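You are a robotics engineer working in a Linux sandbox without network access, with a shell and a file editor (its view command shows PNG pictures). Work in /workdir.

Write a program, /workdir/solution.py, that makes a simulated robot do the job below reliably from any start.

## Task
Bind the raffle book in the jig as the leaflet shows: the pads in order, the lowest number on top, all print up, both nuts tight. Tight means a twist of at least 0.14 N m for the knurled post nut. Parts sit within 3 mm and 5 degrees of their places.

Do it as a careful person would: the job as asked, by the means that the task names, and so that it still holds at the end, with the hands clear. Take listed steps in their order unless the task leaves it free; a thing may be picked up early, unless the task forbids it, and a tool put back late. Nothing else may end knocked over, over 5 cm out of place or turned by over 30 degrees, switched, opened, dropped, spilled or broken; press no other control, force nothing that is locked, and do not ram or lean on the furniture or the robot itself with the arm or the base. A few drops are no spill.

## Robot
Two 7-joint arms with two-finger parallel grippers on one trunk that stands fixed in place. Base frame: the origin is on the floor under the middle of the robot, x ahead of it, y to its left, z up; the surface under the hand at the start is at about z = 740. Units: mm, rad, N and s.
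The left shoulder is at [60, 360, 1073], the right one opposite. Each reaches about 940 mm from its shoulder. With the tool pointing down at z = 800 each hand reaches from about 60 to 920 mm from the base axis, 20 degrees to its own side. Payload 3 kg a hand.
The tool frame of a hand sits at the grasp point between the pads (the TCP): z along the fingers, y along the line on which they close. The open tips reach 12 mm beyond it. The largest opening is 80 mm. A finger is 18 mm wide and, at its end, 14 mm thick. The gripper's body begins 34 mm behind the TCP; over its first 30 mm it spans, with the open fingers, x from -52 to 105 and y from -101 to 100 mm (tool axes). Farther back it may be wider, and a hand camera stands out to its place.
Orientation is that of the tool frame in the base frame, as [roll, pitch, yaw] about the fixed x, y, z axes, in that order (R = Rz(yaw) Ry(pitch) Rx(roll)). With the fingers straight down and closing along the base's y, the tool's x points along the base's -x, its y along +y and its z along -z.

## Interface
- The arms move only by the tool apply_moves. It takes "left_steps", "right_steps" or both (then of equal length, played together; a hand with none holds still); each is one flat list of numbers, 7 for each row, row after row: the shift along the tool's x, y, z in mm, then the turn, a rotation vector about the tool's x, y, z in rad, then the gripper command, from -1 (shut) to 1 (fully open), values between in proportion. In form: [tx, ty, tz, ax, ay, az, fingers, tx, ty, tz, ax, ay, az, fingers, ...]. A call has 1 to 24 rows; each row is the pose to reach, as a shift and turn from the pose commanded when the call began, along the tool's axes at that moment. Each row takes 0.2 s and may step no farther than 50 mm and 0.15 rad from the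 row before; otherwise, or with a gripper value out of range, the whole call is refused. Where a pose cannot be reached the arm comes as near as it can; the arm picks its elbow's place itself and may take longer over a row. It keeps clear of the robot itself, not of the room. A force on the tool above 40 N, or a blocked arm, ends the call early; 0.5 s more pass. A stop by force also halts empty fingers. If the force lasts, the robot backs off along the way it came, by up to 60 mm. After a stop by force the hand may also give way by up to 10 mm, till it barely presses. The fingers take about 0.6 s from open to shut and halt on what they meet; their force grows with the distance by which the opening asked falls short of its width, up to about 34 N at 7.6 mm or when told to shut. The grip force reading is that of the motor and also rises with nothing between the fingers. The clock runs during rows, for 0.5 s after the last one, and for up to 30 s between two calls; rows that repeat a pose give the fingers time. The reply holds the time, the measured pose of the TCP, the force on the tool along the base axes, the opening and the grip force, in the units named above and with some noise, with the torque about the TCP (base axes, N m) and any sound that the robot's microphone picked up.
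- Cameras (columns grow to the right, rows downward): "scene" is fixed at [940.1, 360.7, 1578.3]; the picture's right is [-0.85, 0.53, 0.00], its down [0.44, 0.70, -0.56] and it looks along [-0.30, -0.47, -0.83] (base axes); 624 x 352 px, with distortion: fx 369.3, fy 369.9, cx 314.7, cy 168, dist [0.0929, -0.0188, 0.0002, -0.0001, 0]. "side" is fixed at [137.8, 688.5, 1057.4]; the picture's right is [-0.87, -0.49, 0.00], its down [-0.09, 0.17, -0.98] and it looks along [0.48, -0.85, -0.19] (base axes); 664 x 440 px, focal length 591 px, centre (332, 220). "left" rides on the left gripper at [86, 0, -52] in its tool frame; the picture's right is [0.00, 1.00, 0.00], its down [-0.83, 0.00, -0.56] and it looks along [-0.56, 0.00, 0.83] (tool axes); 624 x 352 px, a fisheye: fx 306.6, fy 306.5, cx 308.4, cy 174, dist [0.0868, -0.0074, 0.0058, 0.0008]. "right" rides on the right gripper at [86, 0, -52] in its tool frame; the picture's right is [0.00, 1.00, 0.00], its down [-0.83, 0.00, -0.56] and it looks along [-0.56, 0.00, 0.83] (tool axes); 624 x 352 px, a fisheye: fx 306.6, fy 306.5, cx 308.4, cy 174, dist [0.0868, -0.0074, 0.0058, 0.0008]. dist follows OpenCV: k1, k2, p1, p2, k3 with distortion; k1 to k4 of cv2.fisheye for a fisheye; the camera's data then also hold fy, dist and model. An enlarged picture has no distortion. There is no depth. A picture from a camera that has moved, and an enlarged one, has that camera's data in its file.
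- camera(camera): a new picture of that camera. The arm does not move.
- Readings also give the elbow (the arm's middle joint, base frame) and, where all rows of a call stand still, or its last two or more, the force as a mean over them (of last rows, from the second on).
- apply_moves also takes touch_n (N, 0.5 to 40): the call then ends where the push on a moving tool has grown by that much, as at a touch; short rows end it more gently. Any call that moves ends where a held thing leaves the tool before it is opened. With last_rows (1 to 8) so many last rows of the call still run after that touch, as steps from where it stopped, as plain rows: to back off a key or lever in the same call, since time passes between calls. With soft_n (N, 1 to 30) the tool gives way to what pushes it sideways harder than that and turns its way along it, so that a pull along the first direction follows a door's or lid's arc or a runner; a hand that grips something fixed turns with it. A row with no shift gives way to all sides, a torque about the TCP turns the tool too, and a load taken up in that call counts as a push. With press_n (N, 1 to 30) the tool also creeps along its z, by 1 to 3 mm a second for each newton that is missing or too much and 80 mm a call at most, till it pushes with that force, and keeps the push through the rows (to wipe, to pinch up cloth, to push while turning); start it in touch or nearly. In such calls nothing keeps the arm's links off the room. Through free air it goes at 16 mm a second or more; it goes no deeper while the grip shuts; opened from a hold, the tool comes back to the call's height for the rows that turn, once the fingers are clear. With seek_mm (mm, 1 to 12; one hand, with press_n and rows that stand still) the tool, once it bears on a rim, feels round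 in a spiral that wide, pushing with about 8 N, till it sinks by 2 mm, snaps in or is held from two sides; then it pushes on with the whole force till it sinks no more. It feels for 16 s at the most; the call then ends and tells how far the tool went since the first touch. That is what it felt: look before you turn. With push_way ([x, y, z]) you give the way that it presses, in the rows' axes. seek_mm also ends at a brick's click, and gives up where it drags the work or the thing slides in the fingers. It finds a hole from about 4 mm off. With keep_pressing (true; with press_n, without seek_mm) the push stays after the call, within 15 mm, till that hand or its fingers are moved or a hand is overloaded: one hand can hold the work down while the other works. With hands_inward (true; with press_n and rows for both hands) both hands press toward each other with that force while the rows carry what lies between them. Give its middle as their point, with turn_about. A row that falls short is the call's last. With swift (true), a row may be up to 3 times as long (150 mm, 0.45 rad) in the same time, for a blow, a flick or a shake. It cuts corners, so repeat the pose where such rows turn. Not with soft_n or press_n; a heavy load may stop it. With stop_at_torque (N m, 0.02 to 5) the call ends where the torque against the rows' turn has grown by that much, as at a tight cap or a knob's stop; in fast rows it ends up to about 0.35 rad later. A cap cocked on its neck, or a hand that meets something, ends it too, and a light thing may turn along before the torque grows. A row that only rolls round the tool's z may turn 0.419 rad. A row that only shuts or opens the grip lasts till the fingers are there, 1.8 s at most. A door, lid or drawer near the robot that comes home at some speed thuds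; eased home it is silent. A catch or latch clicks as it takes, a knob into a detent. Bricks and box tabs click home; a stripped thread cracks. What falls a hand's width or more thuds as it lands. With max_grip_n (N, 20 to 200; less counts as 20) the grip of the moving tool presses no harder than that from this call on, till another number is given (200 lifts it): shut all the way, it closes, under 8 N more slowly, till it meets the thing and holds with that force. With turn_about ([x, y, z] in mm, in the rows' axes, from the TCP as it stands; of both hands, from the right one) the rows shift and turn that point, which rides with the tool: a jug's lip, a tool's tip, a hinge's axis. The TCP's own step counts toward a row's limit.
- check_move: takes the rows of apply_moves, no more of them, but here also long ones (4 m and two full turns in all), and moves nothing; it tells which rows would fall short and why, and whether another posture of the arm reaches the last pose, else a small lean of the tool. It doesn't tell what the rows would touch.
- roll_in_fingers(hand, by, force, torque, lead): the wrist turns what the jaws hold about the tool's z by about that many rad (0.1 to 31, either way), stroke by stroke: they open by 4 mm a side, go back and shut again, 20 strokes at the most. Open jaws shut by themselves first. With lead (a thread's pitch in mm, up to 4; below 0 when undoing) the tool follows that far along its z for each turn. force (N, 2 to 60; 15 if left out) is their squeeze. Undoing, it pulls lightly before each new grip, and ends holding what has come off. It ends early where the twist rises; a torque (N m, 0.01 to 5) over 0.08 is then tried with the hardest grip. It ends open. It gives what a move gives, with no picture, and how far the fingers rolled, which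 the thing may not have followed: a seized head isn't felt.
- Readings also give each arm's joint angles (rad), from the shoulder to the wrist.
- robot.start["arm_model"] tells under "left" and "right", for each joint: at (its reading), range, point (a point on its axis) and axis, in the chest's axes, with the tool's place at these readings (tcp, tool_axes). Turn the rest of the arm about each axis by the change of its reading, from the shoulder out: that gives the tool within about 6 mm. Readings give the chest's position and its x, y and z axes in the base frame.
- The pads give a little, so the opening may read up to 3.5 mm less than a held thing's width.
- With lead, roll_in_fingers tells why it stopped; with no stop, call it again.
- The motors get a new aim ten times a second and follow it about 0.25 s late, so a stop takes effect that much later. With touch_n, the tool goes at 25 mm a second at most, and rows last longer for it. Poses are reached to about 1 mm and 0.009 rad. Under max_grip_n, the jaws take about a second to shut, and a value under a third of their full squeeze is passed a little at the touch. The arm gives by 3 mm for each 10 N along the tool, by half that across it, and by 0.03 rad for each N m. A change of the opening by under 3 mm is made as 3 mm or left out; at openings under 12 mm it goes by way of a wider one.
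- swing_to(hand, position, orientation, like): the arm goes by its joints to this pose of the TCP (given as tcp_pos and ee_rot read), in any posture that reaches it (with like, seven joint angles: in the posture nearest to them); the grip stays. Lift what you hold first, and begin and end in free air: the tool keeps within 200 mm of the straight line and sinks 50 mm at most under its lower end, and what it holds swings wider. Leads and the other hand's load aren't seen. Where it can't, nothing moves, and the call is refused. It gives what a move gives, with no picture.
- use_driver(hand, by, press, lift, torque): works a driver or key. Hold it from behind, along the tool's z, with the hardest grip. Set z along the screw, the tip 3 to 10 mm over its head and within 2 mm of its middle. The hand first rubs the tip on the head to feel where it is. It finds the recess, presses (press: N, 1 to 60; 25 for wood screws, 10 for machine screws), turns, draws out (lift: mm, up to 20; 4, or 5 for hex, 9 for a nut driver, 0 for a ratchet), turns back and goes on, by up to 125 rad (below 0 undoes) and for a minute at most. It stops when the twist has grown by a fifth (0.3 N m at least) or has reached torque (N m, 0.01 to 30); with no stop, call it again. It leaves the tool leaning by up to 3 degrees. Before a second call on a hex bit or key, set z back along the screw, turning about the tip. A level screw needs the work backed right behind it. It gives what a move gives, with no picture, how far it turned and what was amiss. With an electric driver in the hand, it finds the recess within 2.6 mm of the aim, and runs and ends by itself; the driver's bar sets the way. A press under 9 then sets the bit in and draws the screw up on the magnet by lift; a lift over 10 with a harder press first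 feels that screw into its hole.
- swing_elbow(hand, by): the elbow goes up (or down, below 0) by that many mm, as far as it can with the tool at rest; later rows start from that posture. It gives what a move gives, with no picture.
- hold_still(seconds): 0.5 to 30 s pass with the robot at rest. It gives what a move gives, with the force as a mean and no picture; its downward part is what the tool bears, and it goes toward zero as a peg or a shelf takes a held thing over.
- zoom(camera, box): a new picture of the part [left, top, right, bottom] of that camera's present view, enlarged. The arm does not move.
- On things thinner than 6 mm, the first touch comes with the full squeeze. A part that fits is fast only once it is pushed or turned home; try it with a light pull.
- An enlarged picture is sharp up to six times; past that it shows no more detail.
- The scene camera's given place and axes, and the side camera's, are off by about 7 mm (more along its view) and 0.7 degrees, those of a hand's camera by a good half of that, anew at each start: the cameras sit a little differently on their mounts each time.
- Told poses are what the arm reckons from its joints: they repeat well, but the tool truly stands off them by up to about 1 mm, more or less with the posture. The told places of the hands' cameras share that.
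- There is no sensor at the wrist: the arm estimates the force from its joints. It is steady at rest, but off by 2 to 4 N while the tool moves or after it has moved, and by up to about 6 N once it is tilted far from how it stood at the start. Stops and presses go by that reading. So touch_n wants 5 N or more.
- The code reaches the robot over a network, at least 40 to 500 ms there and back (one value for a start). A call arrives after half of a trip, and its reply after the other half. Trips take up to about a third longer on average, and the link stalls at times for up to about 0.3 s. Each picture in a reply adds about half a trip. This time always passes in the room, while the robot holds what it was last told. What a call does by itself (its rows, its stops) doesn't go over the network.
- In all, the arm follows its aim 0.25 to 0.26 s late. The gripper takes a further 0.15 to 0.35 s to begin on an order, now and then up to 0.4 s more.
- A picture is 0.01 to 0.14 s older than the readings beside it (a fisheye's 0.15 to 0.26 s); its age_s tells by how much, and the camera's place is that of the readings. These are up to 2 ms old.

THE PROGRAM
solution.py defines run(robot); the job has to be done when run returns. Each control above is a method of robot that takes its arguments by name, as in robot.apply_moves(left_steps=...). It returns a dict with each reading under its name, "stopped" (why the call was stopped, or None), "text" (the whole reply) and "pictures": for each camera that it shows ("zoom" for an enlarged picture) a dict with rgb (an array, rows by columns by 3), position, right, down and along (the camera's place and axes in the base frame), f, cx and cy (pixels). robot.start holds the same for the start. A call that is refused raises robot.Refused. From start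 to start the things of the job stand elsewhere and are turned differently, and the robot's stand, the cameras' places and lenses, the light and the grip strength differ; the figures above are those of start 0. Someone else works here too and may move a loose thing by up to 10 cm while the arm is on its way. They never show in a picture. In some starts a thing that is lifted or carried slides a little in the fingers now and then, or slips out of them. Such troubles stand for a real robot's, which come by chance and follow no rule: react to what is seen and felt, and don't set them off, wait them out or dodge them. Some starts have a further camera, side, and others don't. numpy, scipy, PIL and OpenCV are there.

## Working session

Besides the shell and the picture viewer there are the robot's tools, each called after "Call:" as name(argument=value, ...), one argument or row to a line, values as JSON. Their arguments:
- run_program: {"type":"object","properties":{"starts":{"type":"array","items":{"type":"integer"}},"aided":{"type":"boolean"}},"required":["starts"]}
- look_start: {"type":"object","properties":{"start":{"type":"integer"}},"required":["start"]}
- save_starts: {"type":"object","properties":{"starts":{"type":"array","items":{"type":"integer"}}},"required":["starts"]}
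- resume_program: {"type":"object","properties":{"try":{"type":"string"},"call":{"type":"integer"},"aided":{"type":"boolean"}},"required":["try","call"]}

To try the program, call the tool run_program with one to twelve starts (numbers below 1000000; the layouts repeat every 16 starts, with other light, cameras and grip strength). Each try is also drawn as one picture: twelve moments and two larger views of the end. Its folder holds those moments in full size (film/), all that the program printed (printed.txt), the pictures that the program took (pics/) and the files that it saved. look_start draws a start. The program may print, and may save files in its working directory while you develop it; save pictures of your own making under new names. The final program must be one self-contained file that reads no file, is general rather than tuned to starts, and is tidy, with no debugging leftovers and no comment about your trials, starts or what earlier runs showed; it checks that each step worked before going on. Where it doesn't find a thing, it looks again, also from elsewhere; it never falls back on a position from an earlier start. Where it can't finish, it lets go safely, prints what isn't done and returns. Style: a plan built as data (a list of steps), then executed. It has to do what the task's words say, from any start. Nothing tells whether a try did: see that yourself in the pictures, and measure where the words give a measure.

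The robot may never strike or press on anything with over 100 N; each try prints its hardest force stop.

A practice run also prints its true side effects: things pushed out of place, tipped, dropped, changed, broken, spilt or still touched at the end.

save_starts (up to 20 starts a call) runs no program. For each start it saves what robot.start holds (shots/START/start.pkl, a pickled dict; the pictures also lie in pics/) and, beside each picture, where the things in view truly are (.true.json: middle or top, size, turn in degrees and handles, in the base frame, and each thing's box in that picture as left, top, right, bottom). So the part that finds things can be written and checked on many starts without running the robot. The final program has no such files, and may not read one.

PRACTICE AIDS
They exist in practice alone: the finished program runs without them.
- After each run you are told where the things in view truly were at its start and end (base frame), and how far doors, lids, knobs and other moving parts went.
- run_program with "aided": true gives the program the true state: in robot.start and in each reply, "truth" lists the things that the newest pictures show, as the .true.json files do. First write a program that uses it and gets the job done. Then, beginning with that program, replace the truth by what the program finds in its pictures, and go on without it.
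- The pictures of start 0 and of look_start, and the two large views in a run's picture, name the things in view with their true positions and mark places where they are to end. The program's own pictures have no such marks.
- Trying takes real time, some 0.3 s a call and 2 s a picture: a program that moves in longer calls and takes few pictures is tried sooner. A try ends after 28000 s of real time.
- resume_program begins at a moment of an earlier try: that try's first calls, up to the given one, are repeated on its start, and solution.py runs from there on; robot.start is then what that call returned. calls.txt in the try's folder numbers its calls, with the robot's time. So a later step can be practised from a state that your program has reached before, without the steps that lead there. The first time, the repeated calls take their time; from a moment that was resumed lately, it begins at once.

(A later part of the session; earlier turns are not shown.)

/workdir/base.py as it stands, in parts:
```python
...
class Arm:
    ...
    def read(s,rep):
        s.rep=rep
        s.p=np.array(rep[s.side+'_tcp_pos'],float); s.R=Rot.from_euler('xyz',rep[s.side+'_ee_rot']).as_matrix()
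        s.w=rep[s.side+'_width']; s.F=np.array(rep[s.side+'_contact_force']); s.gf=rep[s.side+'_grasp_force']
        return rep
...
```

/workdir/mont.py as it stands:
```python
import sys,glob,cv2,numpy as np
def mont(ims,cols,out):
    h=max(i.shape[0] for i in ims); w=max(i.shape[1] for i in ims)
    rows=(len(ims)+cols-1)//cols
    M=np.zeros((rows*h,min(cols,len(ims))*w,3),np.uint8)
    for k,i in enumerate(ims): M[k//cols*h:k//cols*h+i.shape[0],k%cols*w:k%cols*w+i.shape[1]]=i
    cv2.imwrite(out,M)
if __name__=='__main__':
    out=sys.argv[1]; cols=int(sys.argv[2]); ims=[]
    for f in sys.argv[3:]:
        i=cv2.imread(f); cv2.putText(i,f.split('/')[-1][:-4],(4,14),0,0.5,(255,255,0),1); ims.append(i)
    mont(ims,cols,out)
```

View /workdir/v/a.png

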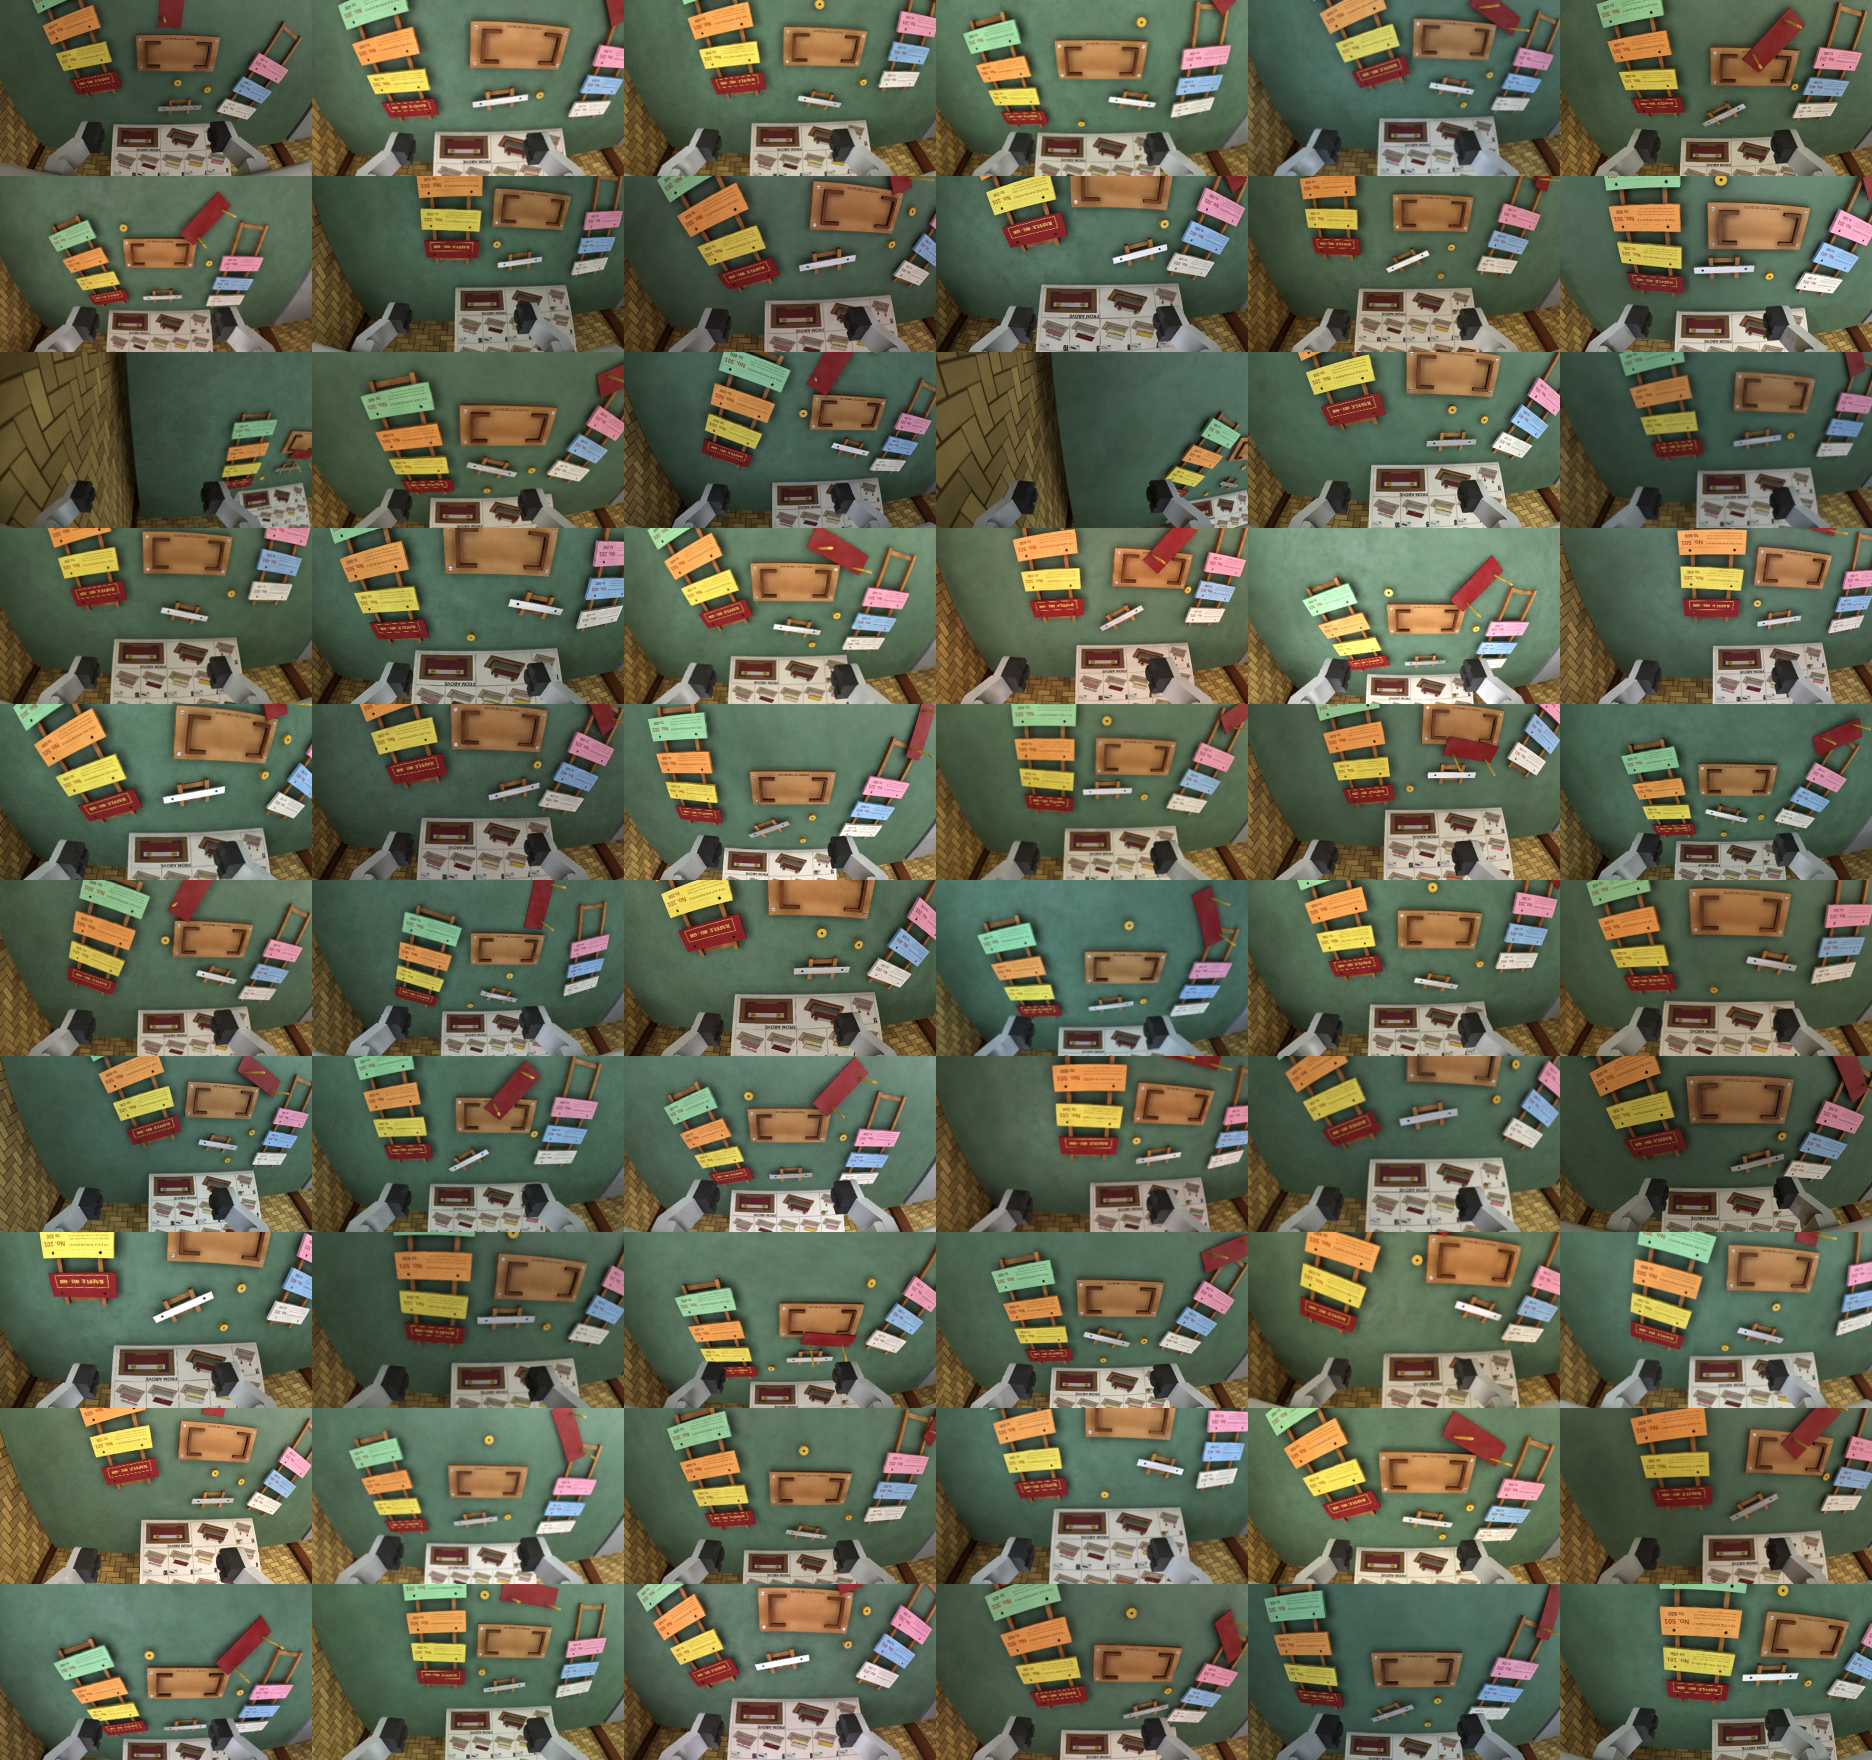

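```bash
mkdir -p /workdir/src; cd /workdir; cat > src/a_geometry.py <<'EOF'
"""Bind the raffle book: back board, six pads, cover, clamp strip and two nuts.

Poses are 4 x 4 matrices in the base frame; lengths are in mm, angles in rad.
A part's frame lies under its middle: x along it, y toward its holes, z up.
"""
import itertools
import math
from dataclasses import dataclass

import cv2
import numpy as np
from scipy.spatial.transform import Rotation

# ------------------------------------------------------------------ geometry


def shift(x=0.0, y=0.0, z=0.0):
    pose = np.eye(4)
    pose[:3, 3] = x, y, z
    return pose


def turn(x=0.0, y=0.0, z=0.0):
    pose = np.eye(4)
    pose[:3, :3] = Rotation.from_rotvec([x, y, z]).as_matrix()
    return pose


def about(point, rotation):
    """The rotation, made about a point."""
    return shift(*point) @ rotation @ shift(*-np.asarray(point))


def inverse(pose):
    return np.linalg.inv(pose)


def carried(pose, points):
    return np.asarray(points, float) @ pose[:3, :3].T + pose[:3, 3]


def place(pose):
    return pose[:3, 3]


def rotvec(pose):
    return Rotation.from_matrix(pose[:3, :3]).as_rotvec()


def length(vectors):
    return np.linalg.norm(vectors, axis=-1)


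def unit(vectors):
    return vectors / (length(vectors)[..., None] + 1e-12)


def wrapped(angle):
    return (angle + math.pi) % math.tau - math.pi


def heading(pose):
    return math.atan2(pose[1, 0], pose[0, 0])


def slope(pose):
    """Angle between a part's z and the vertical."""
    return math.acos(np.clip(pose[2, 2], -1, 1))


def lattice(*axes):
    return np.array(list(itertools.product(*axes)), float)


def span(low, high, step):
    return np.linspace(low, high, max(2, math.ceil((high - low) / step) + 1))


DOWN = turn(y=math.pi)
FLIP = turn(z=math.pi)

EOF
cat > src/b_things.py <<'EOF'
# -------------------------------------------------------------------- things

# Brightness, log(red / green) and log(blue / green), each less that of the table; then their spreads.
COLOURS = {
    "table": ((-0.10, 0.00, 0.00), (0.35, 0.07, 0.07)),
    "wood": ((0.22, 0.58, -0.22), (0.35, 0.10, 0.08)),
    "fence": ((-0.45, 0.85, 0.00), (0.35, 0.18, 0.15)),
    "red": ((-0.36, 1.20, 0.20), (0.35, 0.28, 0.10)),
    "brass": ((0.45, 0.42, -0.52), (0.30, 0.09, 0.15)),
    "post": ((0.00, 0.45, -0.65), (0.50, 0.18, 0.28)),
    "steel": ((0.70, 0.23, 0.20), (0.45, 0.09, 0.09)),
    "orange": ((0.46, 0.60, -0.39), (0.25, 0.13, 0.07)),
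    "blue": ((0.62, 0.02, 0.37), (0.30, 0.09, 0.09)),
    "green": ((0.55, -0.05, -0.07), (0.20, 0.07, 0.06)),
    "pink": ((0.65, 0.59, 0.33), (0.30, 0.13, 0.09)),
    "yellow": ((0.55, 0.32, -0.60), (0.30, 0.09, 0.12)),
    "white": ((0.80, 0.26, 0.15), (0.30, 0.08, 0.08)),
}

HOLE_X, HOLE_Y, HOLE_RADIUS = 50.0, 17.5, 3.2
POST_TOP, POST_RADIUS = 74.0, 2.5
JIG_HEIGHT, FENCE_HEIGHT = 12.0, 8.0
LEAFLET_RISE = 1.37


@dataclass(frozen=True)
class Outline:
    """The edges of a level rectangle, the top of a slab of that depth."""
    name: str
    colour: str
    middle: tuple
    half: tuple
    depth: float

    def trace(self, eye):
        rows = []
        for axis, sign in itertools.product((0, 1), (-1, 1)):
            out, along = np.eye(3)[axis] * sign, np.eye(3)[1 - axis]
            reach = self.half[1 - axis] - 2
            steps = span(-reach, reach, min(4.0, reach / 3))[:, None]
            rows += [(point, along, out) for point in self.middle + out * self.half[axis] + steps * along]
        return np.array(rows)


@dataclass(frozen=True)
class Ring:
    """The rim of a level disc (sign 1) or hole (sign -1)."""
    name: str
    colour: str
    middle: tuple
    radius: float
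    sign: int = 1
    depth: float = 0.0

    def trace(self, eye):
        angle = np.linspace(0, math.tau, 16 if self.radius < 6 else 40, endpoint=False)
        out = np.c_[np.cos(angle), np.sin(angle), 0 * angle]
        return np.stack([self.middle + self.radius * out, np.cross([0, 0, 1], out), self.sign * out], 1)


@dataclass(frozen=True)
class Rod:
    """The two flanks of an upright cylinder, as seen from the eye."""
    name: str
    colour: str
    foot: tuple
    height: float
    radius: float
    depth: float = 0.0

    def trace(self, eye):
        toward = (eye - self.foot) * [1, 1, 0]
        if length(toward) < 3 * self.radius:
            return np.zeros((0, 3, 3))
        bearing, aside = math.atan2(toward[1], toward[0]), math.acos(self.radius / length(toward))
        outs = [np.array([math.cos(a), math.sin(a), 0]) for a in (bearing - aside, bearing + aside)]
        return np.array([(self.foot + self.radius * out + [0, 0, z], (0, 0, 1), out)
                         for out in outs for z in span(0, self.height, min(3.0, self.height / 6))])


@dataclass(frozen=True)
class Thing:
    name: str
    kind: str
    colour: str
    size: tuple
    edges: tuple
    hole_y: float = 0.0


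def slab_edges(colour, size):
    return (Outline("outline", colour, (0, 0, size[2]), (size[0] / 2, size[1] / 2), size[2]),)


def post_edges(low):
    return tuple(Rod("posts", "post", (x, HOLE_Y, low), POST_TOP - 4 - low, POST_RADIUS)
                 for x in (-HOLE_X, HOLE_X))


def leaf(name, kind, colour, size, hole_y=HOLE_Y):
    """A flat part that is threaded on the posts."""
    holes = tuple(Ring("holes", colour, (x, hole_y, size[2]), HOLE_RADIUS, -1) for x in (-HOLE_X, HOLE_X))
    return Thing(name, kind, colour, size, slab_edges(colour, size) + holes, hole_y)


def pad(colour):
    return leaf(f"{colour} pad", "pad", colour, (150, 55, 8))


JIG = Thing("jig", "jig", "wood", (208, 99, 0), (
    Outline("outline", "wood", (0, 0, 0), (103.7, 49.2), JIG_HEIGHT),
    *(Ring("screws", "steel", (x, y, 0.8), 3.9) for x in (-95, 95) for y in (-38, 38))))
BOARD = Thing("back board", "board", "red", (152, 56, 4), slab_edges("red", (152, 56, 4)) + post_edges(10))
COVER = leaf("cover", "cover", "red", (152, 56, 4))
STRIP = leaf("clamp strip", "strip", "steel", (140, 18, 5), hole_y=0.0)
NUT = Thing("nut", "nut", "brass", (20.6, 20.6, 12), (
    Ring("outline", "brass", (0, 0, 12), 10.3, depth=12),
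    Ring("holes", "brass", (0, 0, 12), 2.6, -1),
    Rod("flanks", "post", (0, 0, 1), 10, 10.4)))

EOF
cat > src/c_sight.py <<'EOF'
# --------------------------------------------------------------------- sight


def tones(rgb):
    log = np.log(np.maximum(rgb, 0) + 8)
    return np.stack([log.mean(-1), log[..., 0] - log[..., 1], log[..., 2] - log[..., 1]], -1)


def likeness(tone, middle, spread):
    return np.exp(-0.5 * np.square((tone - np.float32(middle)) / np.float32(spread)).sum(-1))


def table_tone(rgb):
    tone = tones(rgb[::4, ::4].astype(np.float32)).reshape(-1, 3)
    green = (tone[:, 1] < -0.08) & (tone[:, 2] < 0.0)
    return np.median(tone[green] if green.any() else tone, axis=0)


class Lens:
    """What is learnt about one hand's camera: its true seat on its mount, and how it sees the table."""

    def __init__(self):
        self.seat = np.eye(4)
        self.table = None


class View:
    """An enlarged picture with the poses of the camera and the tool that took it."""

    def __init__(self, picture, lens, tool):
        self.lens, self.tool = lens, tool
        self.rgb = cv2.GaussianBlur(np.asarray(picture["rgb"], np.float32), (0, 0), 0.7)
        self.focal, self.centre = picture["f"], np.array([picture["cx"], picture["cy"]]) - 0.5
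        axes = np.array([picture["right"], picture["down"], picture["along"]]).T
        self.told = shift(*picture["position"]) @ turn(*Rotation.from_matrix(axes).as_rotvec())
        if lens.table is None:
            lens.table = table_tone(self.rgb)

    @property
    def camera(self):
        return self.told @ self.lens.seat

    def pixels(self, points):
        local = carried(inverse(self.camera), points)
        return local[..., :2] / np.maximum(local[..., 2:], 1e-3) * self.focal + self.centre

    def shows(self, pixels, margin=0):
        return ((pixels >= margin) & (pixels <= np.array(self.rgb.shape[1::-1]) - 1 - margin)).all(-1)

    def sample(self, pixels):
        grid = np.clip(pixels, -9, 9999).astype(np.float32)
        grid = grid.reshape(-1, grid.shape[-2], 2)
        rgb = cv2.remap(self.rgb, grid, None, cv2.INTER_LINEAR, borderMode=cv2.BORDER_REPLICATE)
        return rgb.reshape(pixels.shape[:-1] + (3,))

    def tone(self, rgb):
        return tones(rgb) - self.lens.table

    def likeness(self, colour, points):
        pixels = self.pixels(points)
        return likeness(self.tone(self.sample(pixels)), *COLOURS[colour]) * self.shows(pixels)


CELL = 2.0
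FIELD = np.stack(np.meshgrid(np.arange(230, 981, CELL), np.arange(-640, 561, CELL), indexing="ij"), -1)
FARTHEST = 905.0


def field_at(z):
    """The work area as a grid of points at one height."""
    return np.dstack([FIELD, np.full(FIELD.shape[:2], z)])


def footprint(size, angle, grow):
    """A mask, in cells, of a thing lying at that angle."""
    n = math.ceil((math.hypot(*size[:2]) / 2 + 14) / CELL)
    x, y = np.mgrid[-n:n + 1, -n:n + 1] * CELL
    if size[0] == size[1]:
        return (np.hypot(x, y) <= size[0] / 2 + grow).astype(np.float32)
    along, across = x * math.cos(angle) + y * math.sin(angle), y * math.cos(angle) - x * math.sin(angle)
    return ((abs(along) <= size[0] / 2 + grow) & (abs(across) <= size[1] / 2 + grow)).astype(np.float32)


def sightings(view, thing, heights, count=3):
    """Rough poses of patches with the thing's colour and shape, as (score, pose), the best first."""
    found = []
    angles = [0.0] if thing.kind == "nut" else np.arange(0, math.pi, math.pi / 36)
    for z in heights:
        points = field_at(z)
        rows, columns = np.nonzero(view.shows(view.pixels(points)))
        if not rows.size:
            continue
        points = points[rows.min():rows.max() + 1, columns.min():columns.max() + 1]
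        like = np.minimum(1.5 * view.likeness(thing.colour, points), 1).astype(np.float32)
        scores = []
        for angle in angles:
            face = footprint(thing.size, angle, -1)
            rim = footprint(thing.size, angle, 9) - footprint(thing.size, angle, 3)
            kernel = face / face.sum() - rim / rim.sum()
            scores.append(cv2.filter2D(like, -1, kernel, borderType=cv2.BORDER_CONSTANT))
        best, which = np.max(scores, 0) * (points[..., 0] < FARTHEST), np.argmax(scores, 0)
        for _ in range(count):
            cell = np.unravel_index(best.argmax(), best.shape)
            pose = shift(*points[cell]) @ turn(z=angles[which[cell]]) @ shift(z=-thing.size[2])
            found.append((float(best[cell]), pose))
            best[length(points - points[cell]) < 0.3 * thing.size[0] + 8] = 0
    return sorted((item for item in found if item[0] > 0.2), key=lambda item: -item[0])


def match_edge(view, edge, pose, reach):
    """Look across one edge of a thing, up to reach mm each way, for the border of its colour.

    Gives the edge's points in view, their normals in the picture, the pixels found and how sure each is.
    """
    eye = carried(inverse(pose), place(view.camera))
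    point, along, out = edge.trace(eye).transpose(1, 0, 2)
    flank = edge.depth * (unit(eye - point) * out).sum(-1)
    at = view.pixels(carried(pose, point))
    keep = view.shows(at, 4) & ((flank < 1.0) | (reach < 1.3))
    if not keep.any():
        return np.zeros((0, 3)), np.zeros((0, 2)), np.zeros((0, 2)), np.zeros(0)
    points, at = carried(pose, point[keep]), at[keep]
    tangent = unit(view.pixels(carried(pose, point + 0.1 * along))[keep] - at)
    normal = tangent[:, ::-1] * [1, -1]
    normal *= np.sign(((view.pixels(carried(pose, point + 0.1 * out))[keep] - at) * normal).sum(-1))[:, None]
    per_mm = view.focal / np.median(carried(inverse(view.camera), points)[:, 2])
    far = max(3, round(reach * per_mm))
    window = int(np.clip(0.4 * far, 2, max(2, (4 if isinstance(edge, Outline) else 1.5) * per_mm)))
    steps = np.arange(-far - window, far + window + 2) - 0.5
    line = at[:, None] + steps[:, None] * normal[:, None]
    profile = sum(view.sample(line + side * tangent[:, None]) for side in (-1, 0, 1)) / 3
    total = np.cumsum(np.pad(profile, ((0, 0), (1, 0), (0, 0))), axis=1)
    means = (total[:, window:] - total[:, :-window]) / window
    inner, outer = means[:, :-window], means[:, window:]
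    contrast = length(inner - outer)
    middle, spread = COLOURS[edge.colour]
    tone_in, tone_out = view.tone(inner), view.tone(outer)
    akin = likeness(tone_in, middle, spread) > 0.1
    if akin.any():
        middle = np.median(tone_in[akin], axis=0)
    like_in, like_out = (likeness(t, middle, np.multiply(spread, 1.3)) for t in (tone_in, tone_out))
    offset = np.arange(-far - 1, far + 2)
    sure = np.minimum(1.5 * like_in, 1) * (1 - 0.75 * like_out) * contrast ** 2 / (contrast ** 2 + 12 ** 2)
    peak = (contrast >= np.roll(contrast, 1, 1)) & (contrast > np.roll(contrast, -1, 1)) & (abs(offset) <= far)
    best = np.clip((sure * peak * (1 - 0.4 * (offset / far) ** 2)).argmax(1), 1, len(offset) - 2)
    rows = np.arange(len(at))
    before, top, after = (contrast[rows, best + i] for i in (-1, 0, 1))
    fine = np.clip(0.5 * (before - after) / np.minimum(before - 2 * top + after, -1e-6), -0.5, 0.5)
    return points, normal, at + (offset[best] + fine)[:, None] * normal, (sure * peak)[rows, best]


@dataclass
class Fit:
    pose: np.ndarray
    support: dict


WIDE, NARROW = (16, 12, 8, 5, 3, 2, 1.2, 0.8, 0.8), (3, 2, 1.2, 0.8, 0.8)
FREE, LEVEL, SEAT = (30, 30, 30, 0.5, 0.5, 0.5), (30, 30, 30, 2e-4, 2e-4, 0.5), (5, 5, 5, 0.01, 0.01, 0.01)


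def fit(edges, views, guess, reaches=WIDE, freedom=FREE, reseat=False):
    """Move the guess till the edges lie on those in the views; with reseat, also the camera on its mount.

    freedom is how far the pose may stray: mm along, and rad about, its own axes.
    """
    pose, lens = guess, views[0].lens
    stiffness = 1 / np.square(freedom + SEAT)
    support = {}
    for reach in reaches:
        matches = [(view, edge.name, *match_edge(view, edge, pose, reach)) for view in views for edge in edges
                   if reach < 6 or getattr(edge, "radius", 9) > 6 or len(edges) < 3]
        matches = [(view, name, carried(inverse(pose), points), *rest) for view, name, points, *rest in matches]
        for _ in range(3):
            normal_matrix = np.diag(stiffness)
            stray = inverse(guess) @ pose
            pull = stiffness * np.r_[place(stray), rotvec(stray), place(lens.seat), rotvec(lens.seat)]
            support = {}
            for view, name, points, normal, found, sure in matches:
                in_camera = inverse(view.camera) @ pose
                local = carried(in_camera, points)
                scale = view.focal / np.maximum(local[:, 2], 1.0)
                miss = ((view.pixels(carried(pose, points)) - found) * normal).sum(-1)
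                way = np.c_[normal, -(normal * local[:, :2]).sum(-1) * scale / view.focal] * scale[:, None]
                own = way @ in_camera[:3, :3]
                slopes = np.c_[own, np.cross(points, own), -way * reseat, -np.cross(local, way) * reseat]
                slack = np.maximum(0.3 * reach * scale, 0.7)
                weight = sure * (sure > 0.08) / (1 + (miss / slack) ** 2) ** 2 / (0.5 * slack) ** 2
                normal_matrix += slopes.T @ (slopes * weight[:, None])
                pull += slopes.T @ (miss * weight)
                support.setdefault(name, []).extend((sure > 0.12) & (abs(miss) < np.maximum(0.4 * scale, 1.0)))
            step = -np.linalg.solve(normal_matrix, pull)
            pose = pose @ shift(*step[:3]) @ turn(*step[3:6])
            if reseat:
                lens.seat = lens.seat @ shift(*step[6:9]) @ turn(*step[9:])
    return Fit(pose, {name: float(np.mean(hits)) if hits else 0.0 for name, hits in support.items()})

EOF
cat > devlib.py <<'EOF'
import glob,pickle,time
exec(''.join(open(f).read() for f in sorted(glob.glob('/workdir/src/[a-y]_*.py'))))
np.set_printoptions(precision=2,suppress=True,linewidth=220)
from mont import mont
def draw(view,items,k=1):
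    im=cv2.resize(np.clip(view.rgb,0,255).astype(np.uint8)[:,:,::-1],None,fx=k,fy=k,interpolation=cv2.INTER_CUBIC).copy()
    for edges,pose,col in items:
        eye=carried(inverse(pose),place(view.camera))
        for e in edges:
            t=e.trace(eye)
            for u in view.pixels(carried(pose,t[:,0])):
                if abs(u).max()<5000: cv2.circle(im,tuple(((u+.5)*k*16-8).round().astype(int).tolist()),14,col,-1,cv2.LINE_AA,4)
    return im
def ps(T): return f"{place(T)} yaw {math.degrees(heading(T)):.2f} n {T[:2,2]*57.3}"
EOF
cat > t1.py <<'EOF'
from devlib import *
LOG=pickle.load(open('runs/004_start0/log.pkl','rb'))
lens=Lens(); V=[View(l['pic'],lens,None) for l in LOG[:10]]
print(lens.table)
t=time.time(); s=sightings(V[0],JIG,[752]); print(time.time()-t,[(round(a,2),ps(b)) for a,b in s])
J=s[0][1]
t=time.time(); f=fit(JIG.edges,V[:5],J,WIDE+(0.8,),LEVEL,True); print(time.time()-t,ps(f.pose),f.support,place(lens.seat),rotvec(lens.seat)*1000)
ims=[draw(V[i],[(JIG.edges,f.pose,(255,255,0))]) for i in (0,1,3)]
for e in (JIG.edges[:1],JIG.edges[1:]):
    l=lens.seat.copy(); g=fit(e,V[:5],f.pose,NARROW,LEVEL,True); print(ps(g.pose),g.support,place(lens.seat),rotvec(lens.seat)*1000); lens.seat=l
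for i in range(5): g=fit(JIG.edges,V[i:i+1],f.pose,NARROW,LEVEL); print(i,ps(g.pose),g.support)
for i,th in ((5,BOARD),(6,BOARD),(7,pad('yellow')),(8,COVER),(9,STRIP),(9,NUT)):
    t=time.time(); s=sightings(V[i],th,[748,756]); items=[]
    for sc,g in s[:1]:
        for fl in (np.eye(4),FLIP):
            r=fit(th.edges,[V[i]],g@fl); print(th.name,round(sc,2),ps(r.pose),r.support); items.append((sum(r.support.values()),r.pose))
    print(time.time()-t); ims.append(draw(V[i],[(th.edges,max(items,key=lambda a:a[0])[1],(255,255,0))]))
mont(ims,3,'v/a.png')
L5=pickle.load(open('runs/005_start0/log.pkl','rb'))
for i,l in enumerate(L5):
    v=View(l['pic'],lens,None); tool=shift(*l['p']); tool[:3,:3]=l['R']
    for th,n in ((BOARD,'back'),(pad('orange'),'orange')):
        if (n=='back')!=l['tag'].startswith('board'): continue
        for t in l['truth']:
            if t['name'].startswith(n):
                g=shift(*t['centre'][:2],t['foot_top_z'][0])@turn(z=math.radians(t['yaw']))
                r=fit(th.edges,[v],g@shift(3,-2,2)@turn(.03,.02,.03)); print(l['tag'],t['centre'][:2],t['foot_top_z'][0],ps(r.pose),r.support,'in tool',ps(inverse(tool)@r.pose))
EOF
python3 t1.py
```

```text
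[ 4.58 -0.18 -0.18]
0.12548208236694336 [(0.77, '[ 610. -118.  752.] yaw 90.00 n [0. 0.]'), (0.39, '[610. -46. 752.] yaw 90.00 n [0. 0.]'), (0.39, '[ 610. -190.  752.] yaw 90.00 n [0. 0.]')]
0.22446322441101074 [ 604.43 -120.45  751.12] yaw 89.76 n [0.01 0.  ] {'outline': 0.9935064935064936, 'screws': 0.615625} [-0.69 -3.54  8.95] [ 3.8  -2.16  8.93]
[ 604.42 -120.44  751.08] yaw 89.78 n [0.02 0.  ] {'outline': 0.9857142857142858} [-0.79 -3.6   9.07] [ 3.61 -1.77  8.5 ]
[ 604.58 -120.38  752.86] yaw 89.68 n [0.01 0.  ] {'screws': 0.946875} [-0.8  -3.32  5.93] [ 4.28 -1.88 10.75]
0 [ 604.43 -120.18  750.7 ] yaw 89.73 n [0.01 0.  ] {'outline': 1.0, 'screws': 0.828125}
1 [ 604.51 -120.45  751.01] yaw 89.79 n [0.01 0.  ] {'outline': 1.0, 'screws': 0.359375}
2 [ 604.41 -120.56  751.3 ] yaw 89.75 n [0.01 0.  ] {'outline': 1.0, 'screws': 0.53125}
3 [ 604.41 -120.48  751.1 ] yaw 89.80 n [ 0.01 -0.  ] {'outline': 1.0, 'screws': 0.671875}
4 [ 604.51 -120.45  751.43] yaw 89.75 n [0.01 0.  ] {'outline': 1.0, 'screws': 0.859375}
back board 0.77 [ 461.63 -138.95  736.96] yaw 176.68 n [ 0.21 -0.01] {'outline': 0.7980769230769231, 'posts': 1.0}
back board 0.77 [ 461.66 -138.75  736.86] yaw -3.36 n [0.26 0.87] {'outline': 0.9038461538461539, 'posts': 0.0}
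0.2562248706817627
back board 0.84 [ 462.1  -140.42  736.36] yaw 176.71 n [ 0.11 -0.06] {'outline': 0.9807692307692307, 'posts': 1.0}
back board 0.84 [ 462.1  -140.42  736.34] yaw -3.27 n [ 0.08 -0.03] {'outline': 0.9807692307692307, 'posts': 0.0}
0.2552328109741211
yellow pad 0.93 [ 605.75 -369.58  749.38] yaw 98.70 n [-0.08 -0.05] {'outline': 1.0, 'holes': 0.3125}
yellow pad 0.93 [ 605.74 -369.57  749.38] yaw -81.31 n [-0.06 -0.03] {'outline': 1.0, 'holes': 1.0}
0.21023297309875488
cover 0.8 [ 691.   -353.07  749.02] yaw 100.55 n [-0.03  0.2 ] {'outline': 0.9903846153846154, 'holes': 0.0}
cover 0.8 [ 690.99 -353.06  749.03] yaw -79.45 n [-0.03  0.22] {'outline': 0.9903846153846154, 'holes': 1.0}
0.21661639213562012
clamp strip 0.94 [ 786.72 -100.01  749.12] yaw 91.69 n [-0.   -0.14] {'outline': 1.0, 'holes': 1.0}
clamp strip 0.94 [ 786.72 -100.01  749.12] yaw -88.31 n [-0.   -0.14] {'outline': 1.0, 'holes': 1.0}
0.20351481437683105
nut 0.76 [718.28 -20.91 738.71] yaw 0.80 n [ 0.3  -0.53] {'outline': 1.0, 'holes': 1.0, 'flanks': 0.6428571428571429}
nut 0.76 [718.28 -20.91 738.71] yaw -179.20 n [ 0.3  -0.53] {'outline': 1.0, 'holes': 1.0, 'flanks': 0.6428571428571429}
0.10057878494262695
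board_pre [462.0, -140.0] 740.0 [ 461.72 -141.91  737.37] yaw 176.76 n [-0.06 -0.07] {'outline': 0.8557692307692307, 'posts': 0.9879518072289156} in tool [ 16.44  51.46 122.98] yaw -89.73 n [-0.19  0.04]
board_held [461.0, -141.0] 800.0 [ 460.64 -142.55  797.87] yaw 176.02 n [0.11 0.13] {'outline': 0.7019230769230769, 'posts': 0.8809523809523809} in tool [15.92 49.78 62.59] yaw -89.44 n [0.08 0.2 ]
board_held [461.0, -141.0] 800.0 [ 460.52 -143.55  797.53] yaw 175.66 n [ 0.3  -1.72] {'outline': 0.6842105263157895, 'posts': 0.825} in tool [14.92 49.72 62.94] yaw -89.08 n [-1.75  0.5 ]
board_held [473.0, -137.0] 740.0 [ 474.52 -136.06  737.45] yaw -177.80 n [ 0.33 -0.57] {'outline': 1.0, 'posts': 0.9047619047619048} in tool [147.56  34.65  88.69] yaw -2.29 n [-0.21 -0.66]
board_held [473.0, -137.0] 740.0 [ 474.01 -136.48  742.17] yaw -178.31 n [1.1  3.95] {'outline': 1.0, 'posts': 0.0} in tool [148.08  34.22  83.97] yaw -1.79 n [-0.98  3.86]
seated [520.0, -386.0] 752.0 [ 518.67 -389.35  754.  ] yaw -76.26 n [-1.42 -1.5 ] {'outline': 0.0, 'holes': 0.0} in tool [210.07  87.41 236.34] yaw -14.15 n [18.35  1.23]
pad_pre [520.0, -386.0] 752.0 [ 519.23 -384.56  749.86] yaw -77.82 n [0.14 0.11] {'outline': 1.0, 'holes': 1.0} in tool [-9.96  0.75 65.42] yaw -0.28 n [ 0.04 -0.07]
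pad_held [520.0, -387.0] 841.0 [ 525.12 -406.48  839.56] yaw -77.79 n [2.9  0.71] {'outline': 0.5480769230769231, 'holes': 0.09375} in tool [12.53 -0.57 14.97] yaw -0.30 n [ 0.02 -2.9 ]
pad_held [604.0, -121.0] 831.0 [ 604.45 -119.36  828.81] yaw -89.79 n [0.14 0.24] {'outline': 0.7403846153846154, 'holes': 1.0} in tool [-9.59  0.06 14.86] yaw -0.28 n [-0.07 -0.12]
pad_on [605.0, -121.0] 813.0 [ 605.04 -118.83  811.52] yaw -89.80 n [ 0.35 -0.43] {'outline': 0.7788461538461539, 'holes': 1.0} in tool [-9.57 -0.17 15.25] yaw -0.32 n [ 0.03 -0.15]
pad_done [604.0, -121.0] 752.0 [ 604.76 -119.72  750.15] yaw -89.89 n [0.36 0.11] {'outline': 1.0, 'holes': 1.0} in tool [ -8.31  -0.77 118.04] yaw -0.12 n [ 0.   -0.45]
```

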